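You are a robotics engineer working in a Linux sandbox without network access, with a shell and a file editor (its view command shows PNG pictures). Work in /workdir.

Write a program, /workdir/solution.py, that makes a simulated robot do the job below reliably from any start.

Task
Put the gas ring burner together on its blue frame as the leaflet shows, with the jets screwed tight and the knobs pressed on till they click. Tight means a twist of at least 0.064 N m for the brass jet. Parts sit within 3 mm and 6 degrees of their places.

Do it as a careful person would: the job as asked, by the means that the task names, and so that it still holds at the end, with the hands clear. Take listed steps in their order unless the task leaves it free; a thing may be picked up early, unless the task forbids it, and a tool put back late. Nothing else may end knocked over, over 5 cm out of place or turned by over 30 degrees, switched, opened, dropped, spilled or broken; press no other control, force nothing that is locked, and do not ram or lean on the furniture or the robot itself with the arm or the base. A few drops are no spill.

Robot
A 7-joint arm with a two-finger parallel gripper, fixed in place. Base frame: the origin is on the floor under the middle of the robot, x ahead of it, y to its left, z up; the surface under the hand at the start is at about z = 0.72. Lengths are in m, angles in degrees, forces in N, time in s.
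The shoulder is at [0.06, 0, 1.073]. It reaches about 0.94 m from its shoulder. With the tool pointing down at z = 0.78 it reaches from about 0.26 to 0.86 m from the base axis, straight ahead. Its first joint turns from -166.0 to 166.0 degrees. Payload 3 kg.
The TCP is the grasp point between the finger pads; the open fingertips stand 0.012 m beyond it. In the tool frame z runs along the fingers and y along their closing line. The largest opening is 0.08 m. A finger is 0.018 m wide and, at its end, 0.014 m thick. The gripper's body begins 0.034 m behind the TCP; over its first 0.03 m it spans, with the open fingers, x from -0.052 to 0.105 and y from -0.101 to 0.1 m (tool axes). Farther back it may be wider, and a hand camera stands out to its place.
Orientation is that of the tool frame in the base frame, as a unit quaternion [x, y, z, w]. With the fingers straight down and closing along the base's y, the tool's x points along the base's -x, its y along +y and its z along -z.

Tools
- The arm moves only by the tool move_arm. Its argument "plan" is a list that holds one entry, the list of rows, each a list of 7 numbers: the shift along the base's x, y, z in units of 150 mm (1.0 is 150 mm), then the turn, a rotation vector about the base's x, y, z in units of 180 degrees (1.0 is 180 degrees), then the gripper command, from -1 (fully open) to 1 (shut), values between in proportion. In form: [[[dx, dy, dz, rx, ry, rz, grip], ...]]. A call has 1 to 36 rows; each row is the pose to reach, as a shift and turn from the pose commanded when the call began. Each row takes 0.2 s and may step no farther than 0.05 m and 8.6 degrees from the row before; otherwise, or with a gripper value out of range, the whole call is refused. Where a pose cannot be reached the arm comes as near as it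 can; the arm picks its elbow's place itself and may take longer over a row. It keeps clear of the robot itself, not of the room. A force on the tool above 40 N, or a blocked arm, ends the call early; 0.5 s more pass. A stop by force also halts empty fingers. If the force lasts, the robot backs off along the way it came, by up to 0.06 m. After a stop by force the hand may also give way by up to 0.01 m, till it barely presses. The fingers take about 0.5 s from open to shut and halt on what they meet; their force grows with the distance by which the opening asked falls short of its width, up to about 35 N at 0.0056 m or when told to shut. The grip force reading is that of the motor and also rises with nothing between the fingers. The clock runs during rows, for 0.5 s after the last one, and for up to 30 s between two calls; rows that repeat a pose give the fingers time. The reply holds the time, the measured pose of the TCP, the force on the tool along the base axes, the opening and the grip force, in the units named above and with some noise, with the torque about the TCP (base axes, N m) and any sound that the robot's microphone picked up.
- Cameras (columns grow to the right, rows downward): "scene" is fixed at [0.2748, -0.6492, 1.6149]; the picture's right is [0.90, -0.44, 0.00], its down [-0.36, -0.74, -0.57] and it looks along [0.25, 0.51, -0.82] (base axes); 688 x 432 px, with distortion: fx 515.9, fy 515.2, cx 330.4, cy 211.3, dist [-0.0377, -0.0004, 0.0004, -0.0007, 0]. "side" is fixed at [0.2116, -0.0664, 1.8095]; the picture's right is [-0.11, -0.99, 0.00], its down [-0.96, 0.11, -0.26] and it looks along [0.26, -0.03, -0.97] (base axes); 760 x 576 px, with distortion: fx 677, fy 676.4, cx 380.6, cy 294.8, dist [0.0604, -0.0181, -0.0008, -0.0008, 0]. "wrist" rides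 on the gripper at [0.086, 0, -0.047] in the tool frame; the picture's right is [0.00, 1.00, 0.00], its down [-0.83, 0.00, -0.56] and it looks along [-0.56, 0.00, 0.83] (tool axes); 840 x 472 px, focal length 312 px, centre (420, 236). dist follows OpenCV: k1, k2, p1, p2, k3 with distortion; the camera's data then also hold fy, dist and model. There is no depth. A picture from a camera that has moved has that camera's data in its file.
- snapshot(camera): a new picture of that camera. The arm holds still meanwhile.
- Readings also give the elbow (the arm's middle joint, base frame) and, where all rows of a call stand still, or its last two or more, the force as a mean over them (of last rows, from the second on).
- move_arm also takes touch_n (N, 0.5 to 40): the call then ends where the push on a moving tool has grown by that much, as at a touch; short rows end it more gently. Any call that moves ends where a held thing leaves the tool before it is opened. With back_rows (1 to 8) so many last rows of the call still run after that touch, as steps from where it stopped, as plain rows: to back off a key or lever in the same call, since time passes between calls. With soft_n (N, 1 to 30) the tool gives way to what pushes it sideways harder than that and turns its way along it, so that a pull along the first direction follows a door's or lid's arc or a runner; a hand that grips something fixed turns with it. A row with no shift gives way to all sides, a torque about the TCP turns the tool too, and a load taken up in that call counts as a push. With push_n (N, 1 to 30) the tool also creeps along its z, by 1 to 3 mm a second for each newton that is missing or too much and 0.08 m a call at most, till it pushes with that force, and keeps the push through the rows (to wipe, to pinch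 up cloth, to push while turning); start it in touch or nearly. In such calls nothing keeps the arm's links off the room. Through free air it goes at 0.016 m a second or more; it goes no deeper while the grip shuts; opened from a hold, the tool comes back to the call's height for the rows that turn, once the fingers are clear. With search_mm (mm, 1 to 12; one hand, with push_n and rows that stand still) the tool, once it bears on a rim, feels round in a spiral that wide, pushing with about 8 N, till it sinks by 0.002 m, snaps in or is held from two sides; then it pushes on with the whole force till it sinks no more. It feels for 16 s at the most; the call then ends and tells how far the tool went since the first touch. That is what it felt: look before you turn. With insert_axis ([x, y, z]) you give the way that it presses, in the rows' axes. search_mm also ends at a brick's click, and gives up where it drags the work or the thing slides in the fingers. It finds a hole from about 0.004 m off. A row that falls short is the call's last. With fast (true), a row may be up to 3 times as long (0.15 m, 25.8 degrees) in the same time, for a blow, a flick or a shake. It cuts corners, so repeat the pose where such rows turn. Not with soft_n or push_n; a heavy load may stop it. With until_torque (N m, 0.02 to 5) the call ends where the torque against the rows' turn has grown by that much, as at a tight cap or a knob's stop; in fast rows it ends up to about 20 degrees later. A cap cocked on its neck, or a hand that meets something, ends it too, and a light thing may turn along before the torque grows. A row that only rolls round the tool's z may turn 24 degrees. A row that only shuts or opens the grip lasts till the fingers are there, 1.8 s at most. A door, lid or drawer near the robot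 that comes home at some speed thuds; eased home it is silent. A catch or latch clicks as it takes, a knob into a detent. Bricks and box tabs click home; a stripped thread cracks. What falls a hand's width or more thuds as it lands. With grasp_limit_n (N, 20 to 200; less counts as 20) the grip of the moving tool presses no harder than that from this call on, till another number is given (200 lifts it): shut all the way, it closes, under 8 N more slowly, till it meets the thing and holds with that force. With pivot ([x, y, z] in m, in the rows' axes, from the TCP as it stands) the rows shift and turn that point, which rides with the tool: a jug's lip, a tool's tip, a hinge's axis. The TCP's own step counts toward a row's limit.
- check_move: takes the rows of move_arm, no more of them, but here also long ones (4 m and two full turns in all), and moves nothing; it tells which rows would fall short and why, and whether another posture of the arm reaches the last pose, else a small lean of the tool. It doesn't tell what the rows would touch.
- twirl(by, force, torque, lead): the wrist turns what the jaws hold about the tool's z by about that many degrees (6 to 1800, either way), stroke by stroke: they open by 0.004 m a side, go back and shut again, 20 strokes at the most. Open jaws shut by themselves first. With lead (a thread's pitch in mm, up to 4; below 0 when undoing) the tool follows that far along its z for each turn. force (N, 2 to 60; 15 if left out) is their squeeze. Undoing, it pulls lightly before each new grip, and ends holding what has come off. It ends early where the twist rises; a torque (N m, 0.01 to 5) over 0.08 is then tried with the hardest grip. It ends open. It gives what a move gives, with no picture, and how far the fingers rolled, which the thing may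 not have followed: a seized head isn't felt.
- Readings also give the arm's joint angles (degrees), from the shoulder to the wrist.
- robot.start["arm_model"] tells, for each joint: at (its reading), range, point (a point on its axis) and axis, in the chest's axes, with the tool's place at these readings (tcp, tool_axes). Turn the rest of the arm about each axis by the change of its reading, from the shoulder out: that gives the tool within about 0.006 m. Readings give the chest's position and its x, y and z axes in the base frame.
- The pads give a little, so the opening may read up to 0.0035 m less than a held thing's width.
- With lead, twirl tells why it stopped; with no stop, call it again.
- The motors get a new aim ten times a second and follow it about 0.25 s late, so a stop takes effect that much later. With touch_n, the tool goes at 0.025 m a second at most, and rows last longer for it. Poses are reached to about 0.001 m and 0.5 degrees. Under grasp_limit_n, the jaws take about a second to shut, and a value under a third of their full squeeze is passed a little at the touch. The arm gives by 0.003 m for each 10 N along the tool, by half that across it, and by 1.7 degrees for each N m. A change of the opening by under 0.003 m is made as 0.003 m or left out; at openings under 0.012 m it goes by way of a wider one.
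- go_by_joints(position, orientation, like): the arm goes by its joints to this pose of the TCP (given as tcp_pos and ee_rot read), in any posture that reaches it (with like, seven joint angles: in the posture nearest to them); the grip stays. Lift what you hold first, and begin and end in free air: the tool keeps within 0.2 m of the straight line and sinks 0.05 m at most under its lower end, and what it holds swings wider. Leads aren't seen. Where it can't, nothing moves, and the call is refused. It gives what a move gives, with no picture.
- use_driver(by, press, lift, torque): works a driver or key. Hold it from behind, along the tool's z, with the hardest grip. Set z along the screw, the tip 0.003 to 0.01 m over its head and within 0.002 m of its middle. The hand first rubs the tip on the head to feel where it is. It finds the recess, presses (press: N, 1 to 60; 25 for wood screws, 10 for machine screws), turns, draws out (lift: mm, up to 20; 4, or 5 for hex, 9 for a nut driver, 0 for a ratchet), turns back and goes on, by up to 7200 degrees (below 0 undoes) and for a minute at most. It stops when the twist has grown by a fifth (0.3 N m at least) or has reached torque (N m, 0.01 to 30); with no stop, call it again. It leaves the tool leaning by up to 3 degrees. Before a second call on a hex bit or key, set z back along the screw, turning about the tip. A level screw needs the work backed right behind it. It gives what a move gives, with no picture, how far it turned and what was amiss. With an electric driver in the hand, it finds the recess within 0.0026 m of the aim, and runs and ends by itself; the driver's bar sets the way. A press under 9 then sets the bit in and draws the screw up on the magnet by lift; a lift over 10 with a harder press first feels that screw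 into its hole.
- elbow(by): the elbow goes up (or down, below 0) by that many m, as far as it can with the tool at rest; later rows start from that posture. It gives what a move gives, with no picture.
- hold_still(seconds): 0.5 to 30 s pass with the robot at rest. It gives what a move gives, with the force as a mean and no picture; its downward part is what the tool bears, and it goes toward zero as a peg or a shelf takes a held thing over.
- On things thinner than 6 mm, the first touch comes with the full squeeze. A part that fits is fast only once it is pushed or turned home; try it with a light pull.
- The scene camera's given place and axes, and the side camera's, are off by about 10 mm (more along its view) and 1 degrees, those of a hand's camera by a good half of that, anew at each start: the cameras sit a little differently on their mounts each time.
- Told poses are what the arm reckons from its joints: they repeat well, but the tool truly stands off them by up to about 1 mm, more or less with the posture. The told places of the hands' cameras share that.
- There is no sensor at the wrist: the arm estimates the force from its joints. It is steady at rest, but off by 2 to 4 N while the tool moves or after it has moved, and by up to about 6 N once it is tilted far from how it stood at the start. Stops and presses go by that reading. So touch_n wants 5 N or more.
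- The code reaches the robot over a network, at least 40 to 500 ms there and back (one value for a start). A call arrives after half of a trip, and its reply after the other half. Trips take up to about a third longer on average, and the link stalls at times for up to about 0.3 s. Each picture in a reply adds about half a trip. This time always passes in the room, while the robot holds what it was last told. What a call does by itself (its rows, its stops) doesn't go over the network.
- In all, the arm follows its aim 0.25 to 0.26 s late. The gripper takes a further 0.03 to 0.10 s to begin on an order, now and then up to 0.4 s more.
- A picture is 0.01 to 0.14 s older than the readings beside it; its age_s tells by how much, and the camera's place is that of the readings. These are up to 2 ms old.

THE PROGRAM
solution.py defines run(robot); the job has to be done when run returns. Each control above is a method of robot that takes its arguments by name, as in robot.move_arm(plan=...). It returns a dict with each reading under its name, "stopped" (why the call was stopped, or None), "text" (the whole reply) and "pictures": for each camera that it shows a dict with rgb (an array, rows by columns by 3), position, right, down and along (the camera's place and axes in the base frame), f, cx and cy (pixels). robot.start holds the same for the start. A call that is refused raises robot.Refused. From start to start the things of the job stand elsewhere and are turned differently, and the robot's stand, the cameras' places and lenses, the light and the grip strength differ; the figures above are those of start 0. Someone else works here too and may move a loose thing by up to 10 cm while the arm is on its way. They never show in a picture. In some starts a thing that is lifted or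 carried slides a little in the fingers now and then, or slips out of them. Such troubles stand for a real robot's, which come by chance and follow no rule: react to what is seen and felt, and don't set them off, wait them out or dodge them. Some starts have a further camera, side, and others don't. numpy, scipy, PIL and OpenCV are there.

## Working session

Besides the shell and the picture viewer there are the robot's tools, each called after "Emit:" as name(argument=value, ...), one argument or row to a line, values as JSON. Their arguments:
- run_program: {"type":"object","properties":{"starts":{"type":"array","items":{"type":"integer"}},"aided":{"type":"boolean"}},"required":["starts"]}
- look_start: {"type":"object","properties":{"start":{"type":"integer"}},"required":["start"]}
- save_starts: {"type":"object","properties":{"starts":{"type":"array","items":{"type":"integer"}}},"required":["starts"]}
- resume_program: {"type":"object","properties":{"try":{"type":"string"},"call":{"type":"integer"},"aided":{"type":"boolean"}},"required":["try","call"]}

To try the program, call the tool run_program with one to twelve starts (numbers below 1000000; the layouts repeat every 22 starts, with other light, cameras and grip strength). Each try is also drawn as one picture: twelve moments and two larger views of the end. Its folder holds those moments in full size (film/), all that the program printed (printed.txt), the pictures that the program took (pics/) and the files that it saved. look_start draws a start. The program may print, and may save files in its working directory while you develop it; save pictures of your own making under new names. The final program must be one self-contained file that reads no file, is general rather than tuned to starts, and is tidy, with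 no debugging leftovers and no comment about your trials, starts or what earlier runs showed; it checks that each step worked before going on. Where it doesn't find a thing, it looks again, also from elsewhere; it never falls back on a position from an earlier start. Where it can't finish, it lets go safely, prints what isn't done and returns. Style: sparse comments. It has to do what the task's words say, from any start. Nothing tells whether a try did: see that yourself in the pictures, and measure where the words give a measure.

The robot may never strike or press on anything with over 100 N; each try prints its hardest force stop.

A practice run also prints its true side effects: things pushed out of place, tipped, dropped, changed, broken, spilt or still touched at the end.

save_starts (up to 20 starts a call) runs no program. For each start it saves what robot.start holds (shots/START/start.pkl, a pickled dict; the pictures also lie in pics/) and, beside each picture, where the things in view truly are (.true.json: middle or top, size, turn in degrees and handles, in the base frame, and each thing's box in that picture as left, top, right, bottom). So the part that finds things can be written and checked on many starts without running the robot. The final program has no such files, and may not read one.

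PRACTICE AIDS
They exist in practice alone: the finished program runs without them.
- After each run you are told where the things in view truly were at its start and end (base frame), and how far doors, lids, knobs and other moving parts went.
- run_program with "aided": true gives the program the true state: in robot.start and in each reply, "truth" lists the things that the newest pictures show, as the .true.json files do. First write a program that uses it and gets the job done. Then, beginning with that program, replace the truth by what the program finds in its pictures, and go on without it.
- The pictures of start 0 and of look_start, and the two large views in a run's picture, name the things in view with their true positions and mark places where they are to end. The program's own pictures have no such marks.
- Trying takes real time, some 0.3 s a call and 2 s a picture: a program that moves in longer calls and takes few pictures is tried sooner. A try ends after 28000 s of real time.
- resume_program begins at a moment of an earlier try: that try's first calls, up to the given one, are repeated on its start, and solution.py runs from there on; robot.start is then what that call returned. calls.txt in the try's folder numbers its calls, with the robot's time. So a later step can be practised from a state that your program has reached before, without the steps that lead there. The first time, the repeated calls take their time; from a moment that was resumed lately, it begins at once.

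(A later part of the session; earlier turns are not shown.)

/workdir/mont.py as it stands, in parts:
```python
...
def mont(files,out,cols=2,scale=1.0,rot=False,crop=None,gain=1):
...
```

View /workdir/v/a.png

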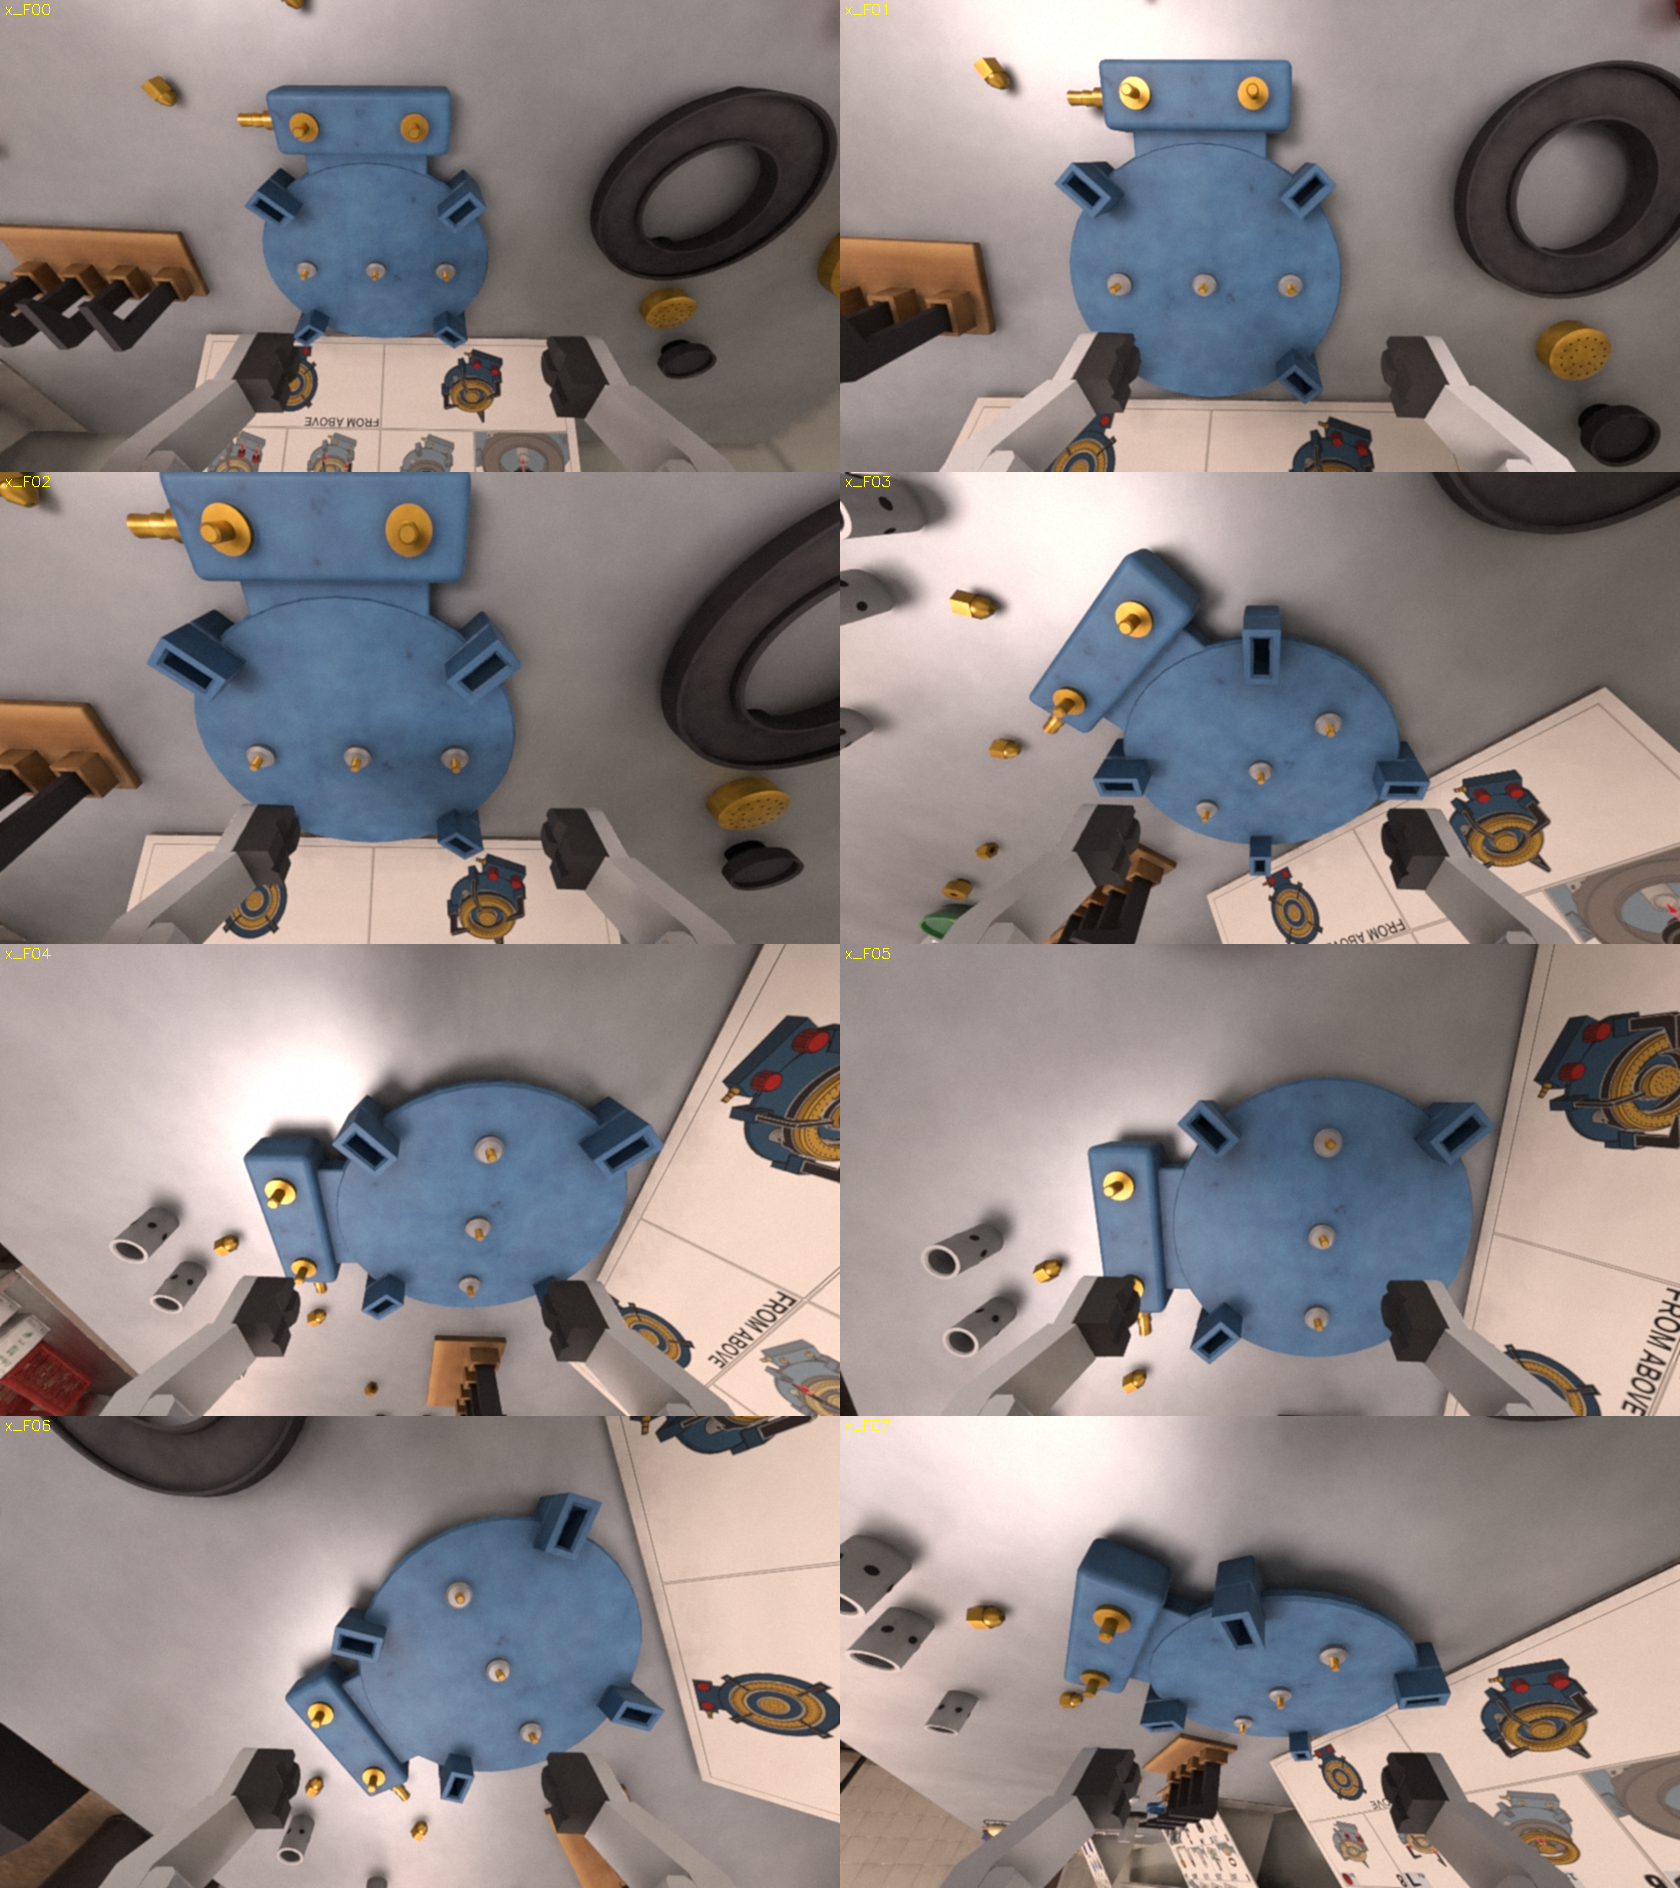

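View /workdir/v/b.png

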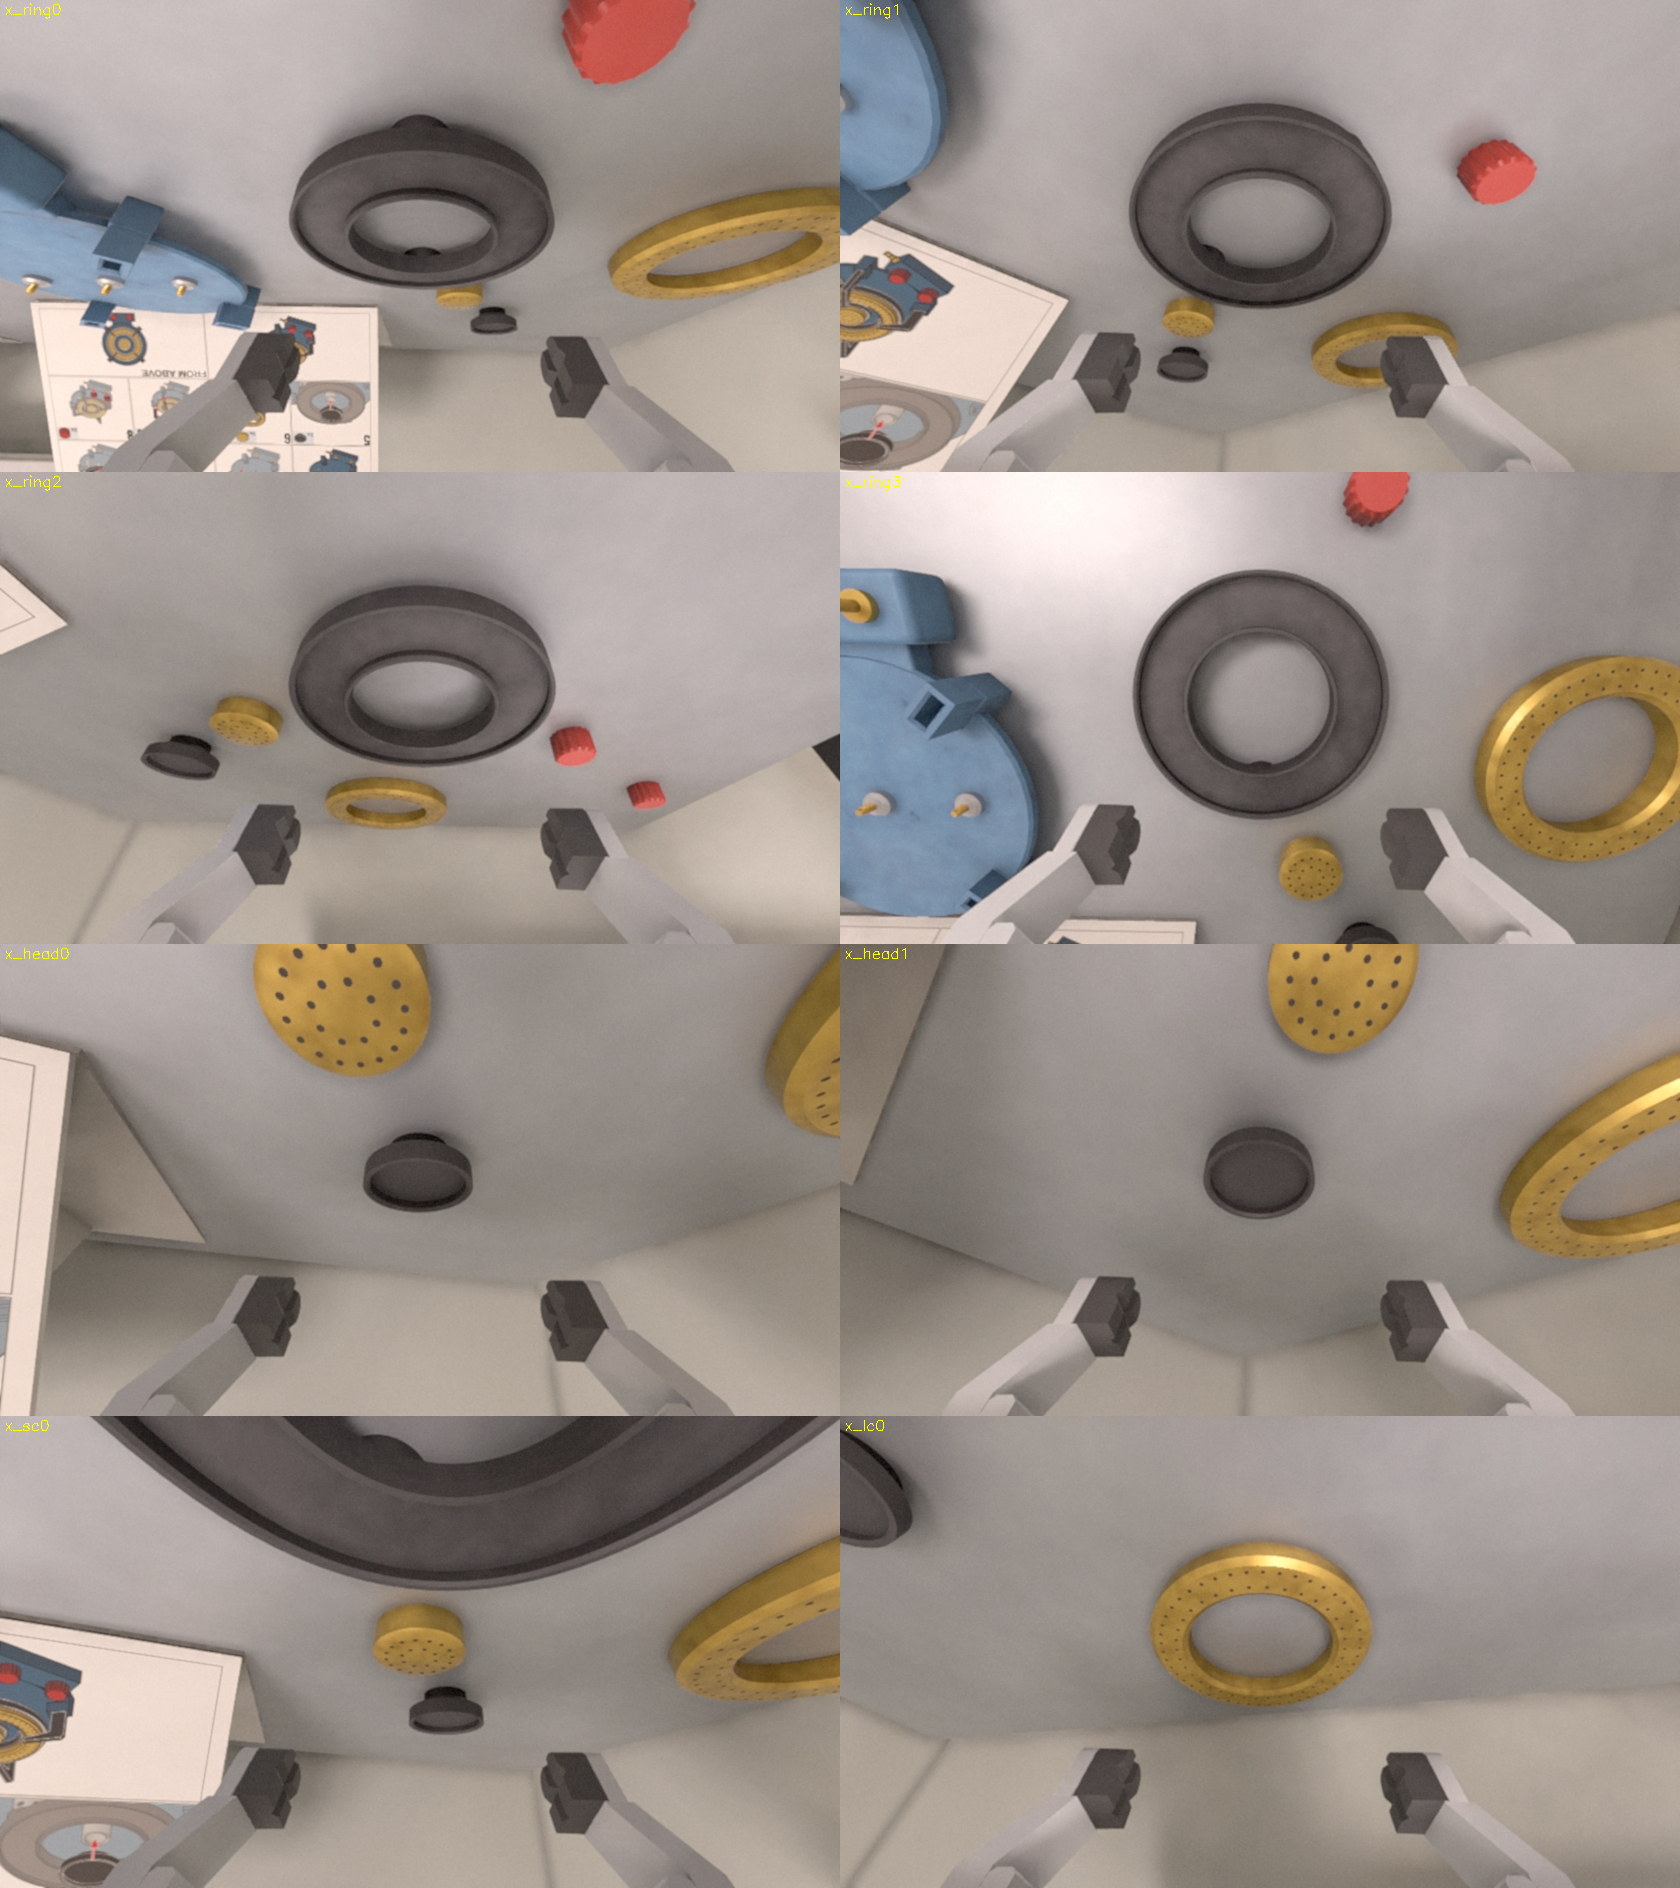

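View /workdir/v/c.png

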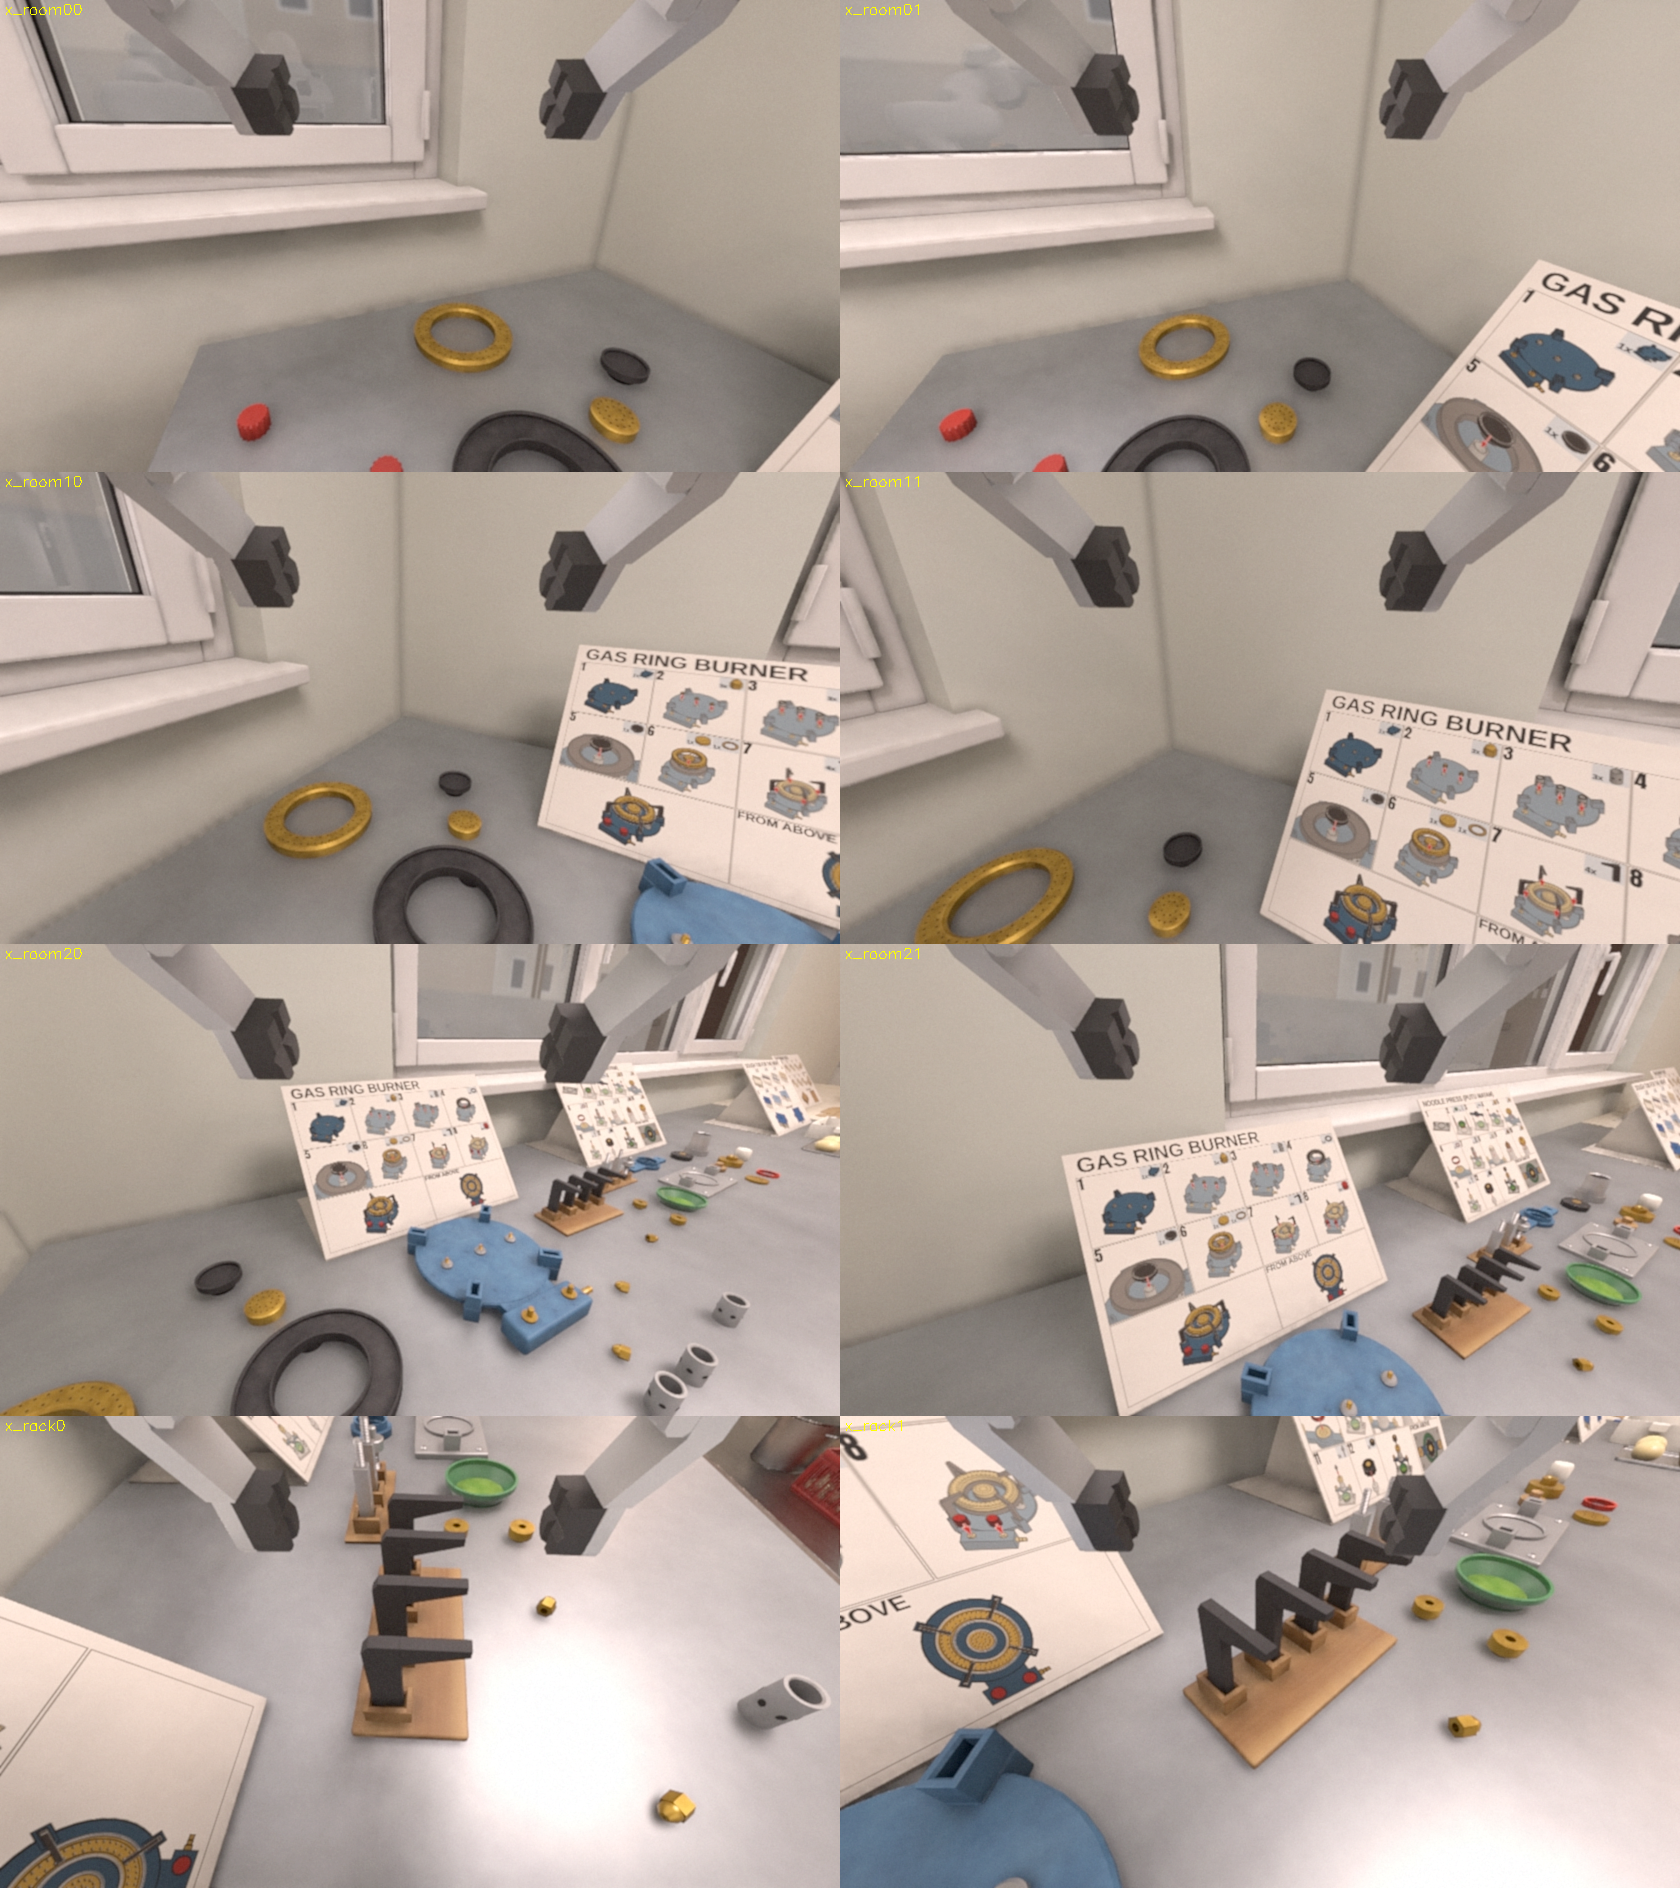

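```bash
cd /workdir; cat > tri.py <<'E'
import pickle,numpy as np,cv2
from scipy.optimize import least_squares
from scipy.spatial.transform import Rotation as Rot
np.set_printoptions(precision=4,suppress=True,linewidth=200)
M0=np.array([[0,1,0],[-.827,0,-.5622],[-.5622,0,.827]]).T; t0=np.array([.0857,0,-.0479])
def load(n,d='runs/005_start0'):
    pic,p,R,op=pickle.load(open(f'{d}/x_{n}.pkl','rb')); return pic,p,R
def cam(n,c,mode=0):
    pic,p,R=load(n); C=np.array([pic['right'],pic['down'],pic['along']]).T; t=np.array(pic['position'])
    if mode==1: C=R@M0; t=p+R@t0
    return C@Rot.from_rotvec(c[3:]).as_matrix(), t+C@c[:3]
def proj(C,t,P):
    q=(P-t)@C; return q[...,:2]/q[...,2:]*312.4+[419.5,235.5]
if __name__=='__main__':
    obs={'F01':[(279,285),(364,285),(450,285),(294,93),(413,93)],'F00':[(306,271),(375,271),(445,272),(304,128),(414,128)],'F04':[(469,342),(478,284),(489,206),(303,325),(280,249)],'F03':[(366,338),(420,300),(488,252),(228,230),(293,147)],'F07':[(402,308),(440,282),(494,241),(254,265),(271,204)],'F06':[(530,316),(497,255),(458,178),(373,362),(320,298)]}
    def f(x):
        return np.concatenate([(proj(*cam(n,x[:6]),x[6:].reshape(-1,3))-o).ravel() for n,o in obs.items()])
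    r=least_squares(f,np.r_[np.zeros(6),np.tile([.6,-.14,.74],5)]);print(r.x[:6],r.x[6:].reshape(-1,3),np.std(r.fun))
E
python3 tri.py; cd runs/005_start0; python3 ../../mont.py x_G*.png --crop 180 290 660 472 -s 1.7 -c 2 -g 1.6 -o /workdir/v/a.png
```

```text
[-0.0023  0.0028  0.0003  0.0009  0.0029 -0.0219] [[ 0.65   -0.2403  0.7489]
 [ 0.6492 -0.1794  0.7485]
 [ 0.6487 -0.1179  0.7475]
 [ 0.5242 -0.2165  0.7557]
 [ 0.5229 -0.1465  0.7549]] 0.43900933204088016
```

View /workdir/v/a.png

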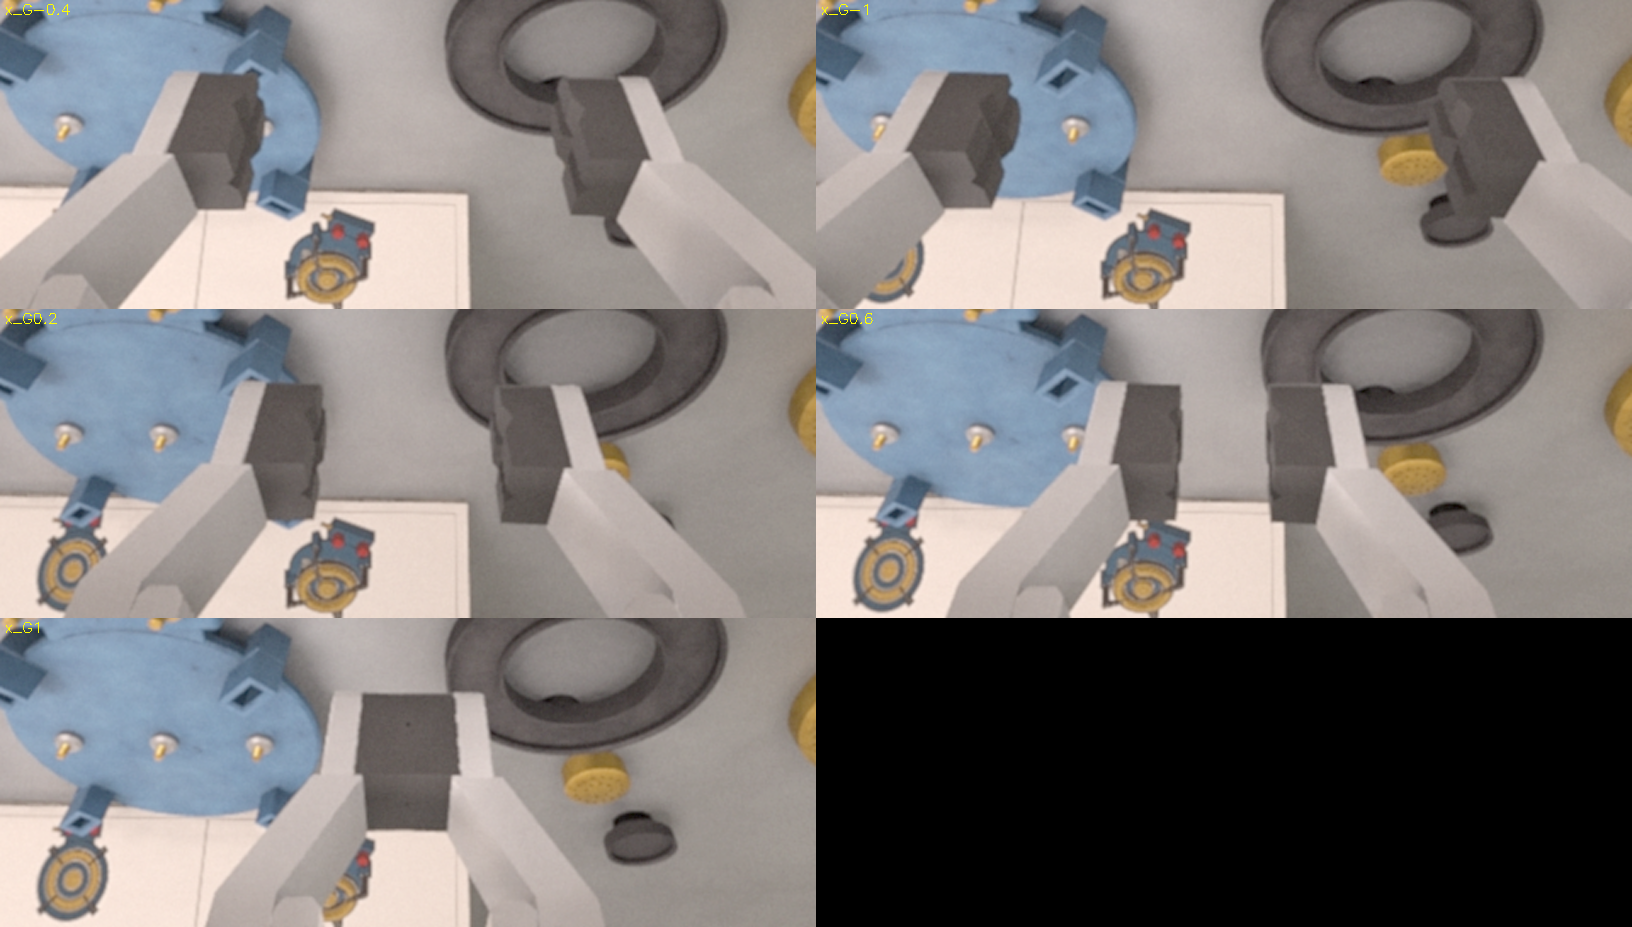

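```bash
mkdir -p /workdir/src; cd /workdir; cat > src/a_geom.py <<'E'
"""Assembles the gas ring burner on its blue frame, in the order of the leaflet."""
import itertools

import cv2
import numpy as np
from scipy.spatial.transform import Rotation

MM = 1e-3
UP = np.array([0.0, 0.0, 1.0])
DOWN = np.diag([-1.0, 1.0, -1.0])


class Trouble(Exception):
    """A step did not work out; it may be tried again."""


def rot(vec):
    return cv2.Rodrigues(np.radians(np.asarray(vec, float)))[0]


def rotvec(R):
    return Rotation.from_matrix(R).as_rotvec(degrees=True)


def rx(a):
    return rot([a, 0, 0])


def ry(a):
    return rot([0, a, 0])


def rz(a):
    return rot([0, 0, a])


def wrap(a, period=360.0):
    return (a + period / 2) % period - period / 2


def heading(v):
    return float(np.degrees(np.arctan2(v[1], v[0])))


def norm(v):
    return float(np.linalg.norm(v))


def tool(yaw, tilt=0.0):
    """Tool axes for a camera that faces `yaw`; a positive tilt lifts the camera's side."""
    return rz(yaw) @ DOWN @ ry(tilt)


class Pose:
    def __init__(self, p=(0, 0, 0), R=None):
        self.p = np.array(p, float)
        self.R = np.eye(3) if R is None else np.array(R, float)

    def __call__(self, pts):
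        return np.asarray(pts, float) @ self.R.T + self.p

    def __mul__(self, other):
        return Pose(self(other.p), self.R @ other.R)

    def inv(self):
        return Pose(-self.R.T @ self.p, self.R.T)

    def shifted(self, d):
        return Pose(self.p + d, self.R)

    def raised(self, h):
        return self.shifted(h * UP)

    @property
    def yaw(self):
        return heading(self.R[:, 0])

    @property
    def lean(self):
        return float(np.degrees(np.arccos(np.clip(self.R[2, 2], -1, 1))))


def lathe(*profile, at=(0, 0), n=32):
    """Corners of a convex turned shape from (radius, height) pairs in mm."""
    a = np.arange(n) * 2 * np.pi / n
    rings = [np.c_[at[0] + r * np.cos(a), at[1] + r * np.sin(a), np.full(n, z)] for r, z in profile]
    return np.vstack(rings) * MM


def block(xs, ys, zs):
    return np.array(list(itertools.product(xs, ys, zs)), float) * MM
E
cat > src/c_fit.py <<'E'


# ---------------------------------------------------------------- pictures and outline fitting

class View:
    """A picture with the place of its camera; `hand` and `opening` are given for the wrist camera."""

    def __init__(self, pic, hand=None, opening=None):
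        rgb = pic["rgb"].astype(np.float32) / 255
        small = rgb[::4, ::4].reshape(-1, 3)
        spread = np.ptp(small, axis=1) / (small.max(axis=1) + 0.02)
        grey = small[(spread < 0.3) & (small.max(axis=1) < 0.92) & (small.min(axis=1) > 0.08)]
        if len(grey) > 50:
            cast = np.median(grey / grey.mean(axis=1, keepdims=True), axis=0)
            rgb /= cast
        self.rgb = cv2.GaussianBlur(rgb, (0, 0), 0.7)
        self.size = np.array(rgb.shape[1::-1])
        self.focal = np.array([pic["f"], pic.get("fy", pic["f"])])
        self.centre = np.array([pic["cx"], pic["cy"]]) - 0.5
        self.dist = np.array(pic.get("dist", np.zeros(5)), float)
        u, _, vt = np.linalg.svd(np.c_[pic["right"], pic["down"], pic["along"]])
        self.told = Pose(pic["position"], u @ vt)
        self.cam = self.told
        self.hand, self.opening = hand, opening
        self._channels = {}

    def channel(self, name):
        if name not in self._channels:
            r, g, b = cv2.split(self.rgb)
            light = (r + g + b) / 3
            self._channels[name] = {"light": light, "dark": -light, "warm": r - b, "red": r - g}[name]
        return self._channels[name]

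    def project(self, pts, cam=None):
        cam = cam or self.cam
        q = (pts - cam.p) @ cam.R
        xy = q[..., :2] / np.maximum(q[..., 2:], 1e-3)
        if self.dist.any():
            k1, k2, p1, p2, k3 = self.dist[:5]
            x, y = xy[..., 0], xy[..., 1]
            r2 = np.minimum(x * x + y * y, 1.5)
            k = 1 + r2 * (k1 + r2 * (k2 + r2 * k3))
            xy = np.stack([x * k + 2 * p1 * x * y + p2 * (r2 + 2 * x * x),
                           y * k + p1 * (r2 + 2 * y * y) + 2 * p2 * x * y], -1)
        return xy * self.focal + self.centre

    def inside(self, uv, margin=2):
        return np.all((uv > margin) & (uv < self.size - 1 - margin), axis=-1)

    def sample(self, image, uv):
        uv = uv.astype(np.float32)
        return cv2.remap(image, uv[..., 0], uv[..., 1], cv2.INTER_LINEAR, borderMode=cv2.BORDER_REPLICATE)


class Outline:
    """The border of the union (or the overlap) of convex solids; `channel` is higher within it."""

    def __init__(self, solids, channel, overlap=False, weight=1.0, hidden_by=()):
        self.solids, self.channel = list(solids), channel
        self.overlap, self.weight, self.hidden_by = overlap, weight, list(hidden_by)

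    def moved(self, pose):
        return Outline([pose(s) for s in self.solids], self.channel, self.overlap, self.weight,
                       [pose(s) for s in self.hidden_by])


def hull(uv):
    """Corner numbers, corners and outward edge normals of the convex hull of picture points."""
    order = cv2.convexHull(uv.astype(np.float32), returnPoints=False).ravel()
    corners = uv[order]
    edge = np.roll(corners, -1, axis=0) - corners
    normals = np.c_[edge[:, 1], -edge[:, 0]] / (np.linalg.norm(edge, axis=1, keepdims=True) + 1e-9)
    if np.sum((corners - corners.mean(axis=0)) * normals) < 0:
        normals = -normals
    return order, corners, normals


def outside_by(shape, uv):
    _, corners, normals = shape
    return (uv @ normals.T - np.sum(corners * normals, axis=1)).max(axis=1)


def border(view, cam, outline, covers, spacing=2.0):
    """Visible border points: the two corners each lies between, its share of the way, its normal."""
    shapes = [hull(view.project(s, cam)) for s in outline.solids]
    covers = covers + [hull(view.project(s, cam)) for s in outline.hidden_by]
    found, offset = [], 0
    for k, (order, corners, normals) in enumerate(shapes):
        lengths = np.linalg.norm(np.roll(corners, -1, axis=0) - corners, axis=1)
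        ends = np.cumsum(lengths)
        along = np.linspace(0, ends[-1], int(np.clip(ends[-1] / spacing, 8, 240)), endpoint=False) + 0.3
        e = np.minimum(np.searchsorted(ends, along), len(order) - 1)
        t = 1 - (ends[e] - along) / (lengths[e] + 1e-9)
        nxt = (e + 1) % len(order)
        uv = corners[e] + t[:, None] * (corners[nxt] - corners[e])
        keep = view.inside(uv, 4)
        for j, other in enumerate(shapes):
            if j != k:
                d = outside_by(other, uv)
                keep &= d < -0.5 if outline.overlap else d > 0.5
        for cover in covers:
            keep &= outside_by(cover, uv) > 3
        found.append(np.c_[order[e] + offset, order[nxt] + offset, t, normals[e]][keep])
        offset += len(outline.solids[k])
    found = np.vstack(found)
    return found[:, 0].astype(int), found[:, 1].astype(int), found[:, 2:3], found[:, 3:]


def find_edges(view, channel, uv, normals, reach):
    """Where the channel falls most steeply along each normal, and by how much."""
    steps = np.arange(-reach - 1.5, reach + 1.6, 0.5)
    profile = view.sample(view.channel(channel), uv[:, None] + normals[:, None] * steps[:, None])
    fall = profile[:, :-4] - profile[:, 4:]
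    steps = steps[2:-2]
    peak = (fall[:, 1:-1] >= fall[:, :-2]) & (fall[:, 1:-1] >= fall[:, 2:])
    best = np.argmax(fall[:, 1:-1] * peak * np.exp(-0.5 * (steps[1:-1] / (0.8 * reach)) ** 2), axis=1) + 1
    rows = np.arange(len(uv))
    a, b, c = fall[rows, best - 1], fall[rows, best], fall[rows, best + 1]
    shift = np.clip(0.5 * (a - c) / np.minimum(a - 2 * b + c, -1e-6), -0.5, 0.5)
    level = view.sample(view.channel("light"), uv[:, None])[:, 0]
    return steps[best] + 0.5 * shift, np.maximum(b, 0) * peak[rows, best - 1] / (level + 0.08)


class Fit:
    """Moves the numbers x until the outlines of scene(x) lie on edges in the pictures.

    scene(x) lists (view, camera pose, outlines, covering solids); `spread` tells how far each number may be off.
    """

    def __init__(self, scene, x, spread, reaches=(8, 5, 3, 2, 2)):
        self.scene = scene
        self.prior, self.spread = np.array(x, float), np.array(spread, float)
        self.x = self.prior.copy()
        self.cov = np.diag(self.spread ** 2)
        self.share, self.count, self.error = 0.0, 0, np.inf
        for reach in reaches:
            if not self.step(reach):
                self.share = 0.0
                break

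    def points(self, x):
        scene, out = self.scene(x), []
        for v, o, i, j, t in self.marks:
            view, cam, outlines, _ = scene[v]
            corners = np.vstack(outlines[o].solids)
            a, b = view.project(corners[i], cam), view.project(corners[j], cam)
            out.append(a + t * (b - a))
        return out

    def step(self, reach):
        scene = self.scene(self.x)
        self.marks, normals = [], []
        for v, (view, cam, outlines, covers) in enumerate(scene):
            shapes = [hull(view.project(s, cam)) for s in covers]
            for o, outline in enumerate(outlines):
                i, j, t, n = border(view, cam, outline, shapes)
                if len(i):
                    self.marks.append((v, o, i, j, t))
                    normals.append(n)
        if sum(map(len, normals)) < 12:
            return False
        uvs, gaps, strengths, weights = self.points(self.x), [], [], []
        for (v, o, *_), uv, n in zip(self.marks, uvs, normals):
            view, outline = scene[v][0], scene[v][2][o]
            gap, strength = find_edges(view, outline.channel, uv, n, reach)
            gaps.append(gap)
            strengths.append(strength)
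            weights.append(outline.weight * np.clip((strength - 0.02) / 0.12, 0, 1))
        uv, n, gap, weight = np.vstack(uvs), np.vstack(normals), np.concatenate(gaps), np.concatenate(weights)
        nudges = np.diag(self.spread * 1e-3)
        J = np.stack([np.sum((np.vstack(self.points(self.x + d)) - uv) * n, axis=1) / 1e-3 for d in nudges], 1)
        off = (self.x - self.prior) / self.spread
        dx, scale = np.zeros(len(self.x)), max(0.5, reach / 4)
        for k in range(6):
            w = weight / (1 + ((gap - J @ dx) / (scale * (3 if k == 0 else 1))) ** 2) / (6 * scale ** 2)
            H = J.T @ (J * w[:, None]) + np.eye(len(dx))
            dx = np.linalg.solve(H, J.T @ (w * gap) - off)
        self.x = self.x + dx * self.spread
        self.cov = np.linalg.inv(H) * np.outer(self.spread, self.spread)
        self.rest = gap - J @ dx
        self.good = (np.abs(self.rest) < 1.2) & (np.concatenate(strengths) > 0.05)
        self.share, self.count = float(self.good.mean()), int(self.good.sum())
        self.error = float(np.sqrt(np.mean(self.rest[self.good] ** 2))) if self.count else np.inf
        return True
E
cat > dev.py <<'E'
import sys,pickle,glob,json,os
import numpy as np, cv2
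np.set_printoptions(precision=4,suppress=True,linewidth=220)
from mont import mont
def source(files):
    return ''.join(open(f).read() for f in files)
def draw(fit,out,pad=25,size=420,cols=4,gain=1.3):
    sc=fit.scene(fit.x); pts=fit.points(fit.x); ims=[]; k=0; per={}
    for (v,o,*_),uv in zip(fit.marks,pts):
        per.setdefault(v,[]).append((uv,fit.good[k:k+len(uv)])); k+=len(uv)
    for v,l in per.items():
        ims.append(overlay(sc[v][0],np.vstack([a for a,b in l]),np.concatenate([b for a,b in l]),pad,size,gain))
    if out: mont(ims,out,min(cols,len(ims)))
    return ims
def overlay(view,uv,good=None,pad=25,size=420,gain=1.3):
    if good is None: good=np.ones(len(uv),bool)
    lo=np.maximum(uv.min(0)-pad,0).astype(int); hi=np.minimum(uv.max(0)+pad,view.size).astype(int)
    s=size/max(hi-lo); im=(np.clip(view.rgb[lo[1]:hi[1],lo[0]:hi[0],::-1],0,1)**(1/gain)*255).astype(np.uint8)
    im=np.ascontiguousarray(cv2.resize(im,None,fx=s,fy=s,interpolation=cv2.INTER_CUBIC))
    for p,g in zip(uv,good):
        q=((p-lo+.5)*s-.5); cv2.circle(im,(int(q[0]*8),int(q[1]*8)),8,(0,255,0) if g else (0,0,255),-1,cv2.LINE_AA,3)
    return im
E
cat > m1.py <<'E'
from dev import *
exec(source(['src/a_geom.py','src/c_fit.py']))
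def V(n,d='runs/005_start0'):
    pic,p,R,op=pickle.load(open(f'{d}/x_{n}.pkl','rb')); return View(pic,Pose(p,R),op)
MOUNT=Pose([.0857,0,-.0479],np.array([[0,1,0],[-.827,0,-.5622],[-.5622,0,.827]]).T)
u,_,vt=np.linalg.svd(MOUNT.R);MOUNT.R=u@vt
def fingers(op):
    h=op/MM/2
    return [block([-10,10],[s*h,s*(h+15)],[-10,13]) for s in(-1,1)]+[block([-12,12],[s*(h+5),s*(h+28)],[-45,-8]) for s in(-1,1)]
if __name__=='__main__':
  views=[V(f'F{i:02d}') for i in range(16)]
  for mode in (0,1,2):
    D=dict(sy=61,sr=9.2,sz=27,sz0=23,ur=2.6,uz=37,kx=-126,ky=35,cr=10,cz0=30,cz=34,tr=4,tz=50)
    def scene(x):
        d=dict(zip(D,x[9:])); fr=Pose([x[6],x[7],.72],rz(x[8])); cor=Pose(x[:3],rot(x[3:6]))
        O=[Outline([lathe((d['sr'],d['sz0']),(d['sr'],d['sz']),at=(0,y*d['sy'])),lathe((d['ur'],d['sz']),(d['ur'],d['uz']),at=(0,y*d['sy']),n=16)],'warm').moved(fr) for y in(-1,0,1)]
        O+=[Outline([lathe((d['cr'],d['cz0']),(d['cr'],d['cz']),at=(d['kx'],y*d['ky'])),lathe((d['tr'],d['cz']),(d['tr'],d['tz']),at=(d['kx'],y*d['ky']),n=16)],'warm').moved(fr) for y in(-1,1)]
        def base(v):
            if mode==0: return v.told
            if mode==1: return v.hand*MOUNT
            return Pose(v.hand.p+v.told.R@MOUNT.R.T@MOUNT.p,v.told.R)
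        return [(v,base(v)*cor,O,[v.hand(s) for s in fingers(v.opening)]) for v in views]
    f=Fit(scene,[-.0023,.0028,.0003,.05,.17,-1.25,.6492,-.1794,.7]+list(D.values()),[.01]*3+[2]*3+[.01,.01,3]+[3]*len(D),(6,4,3,2,2,2))
    print(mode,f.x[:9],dict(zip(D,np.round(f.x[9:],2).tolist())),f.share,f.error,np.sqrt(np.diag(f.cov))[:9])
    if mode==0: draw(f,'v/a.png')
E
time python3 m1.py
```

```text
0 [ 0.0003  0.002  -0.004  -0.0703 -0.5041 -0.5087  0.65   -0.1813 -0.0802] {'sy': 63.02, 'sr': 8.82, 'sz': 26.48, 'sz0': 23.35, 'ur': 2.56, 'uz': 35.71, 'kx': -129.03, 'ky': 36.02, 'cr': 9.12, 'cz0': 33.42, 'cz': 34.63, 'tr': 3.35, 'tz': 45.84} 0.9657729606389047 0.3933841382244284 [0.0002 0.0002 0.0005 0.0359 0.052  0.0897 0.0001 0.0001 0.1002]
1 [ 0.0001  0.0018 -0.0032 -0.0601 -0.4509 -0.5972  0.6496 -0.1806 -0.0026] {'sy': 62.82, 'sr': 8.81, 'sz': 26.07, 'sz0': 22.95, 'ur': 2.58, 'uz': 35.31, 'kx': -128.66, 'ky': 35.88, 'cr': 9.1, 'cz0': 33.11, 'cz': 34.32, 'tr': 3.34, 'tz': 45.53} 0.967073516889015 0.3996433569498465 [0.0002 0.0002 0.0005 0.036  0.0521 0.0899 0.0001 0.0001 0.1005]
2 [ 0.      0.0015 -0.0039 -0.1123 -0.4294 -0.573   0.6498 -0.1809  0.0032] {'sy': 63.05, 'sr': 8.84, 'sz': 26.08, 'sz0': 22.96, 'ur': 2.58, 'uz': 35.37, 'kx': -129.18, 'ky': 36.03, 'cr': 9.13, 'cz0': 33.03, 'cz': 34.25, 'tr': 3.36, 'tz': 45.46} 0.972039942938659 0.3943510567192621 [0.0002 0.0002 0.0005 0.0356 0.0517 0.0895 0.0001 0.0001 0.0999]
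real	0m2.652s
user	0m4.444s
sys	0m0.132s
```

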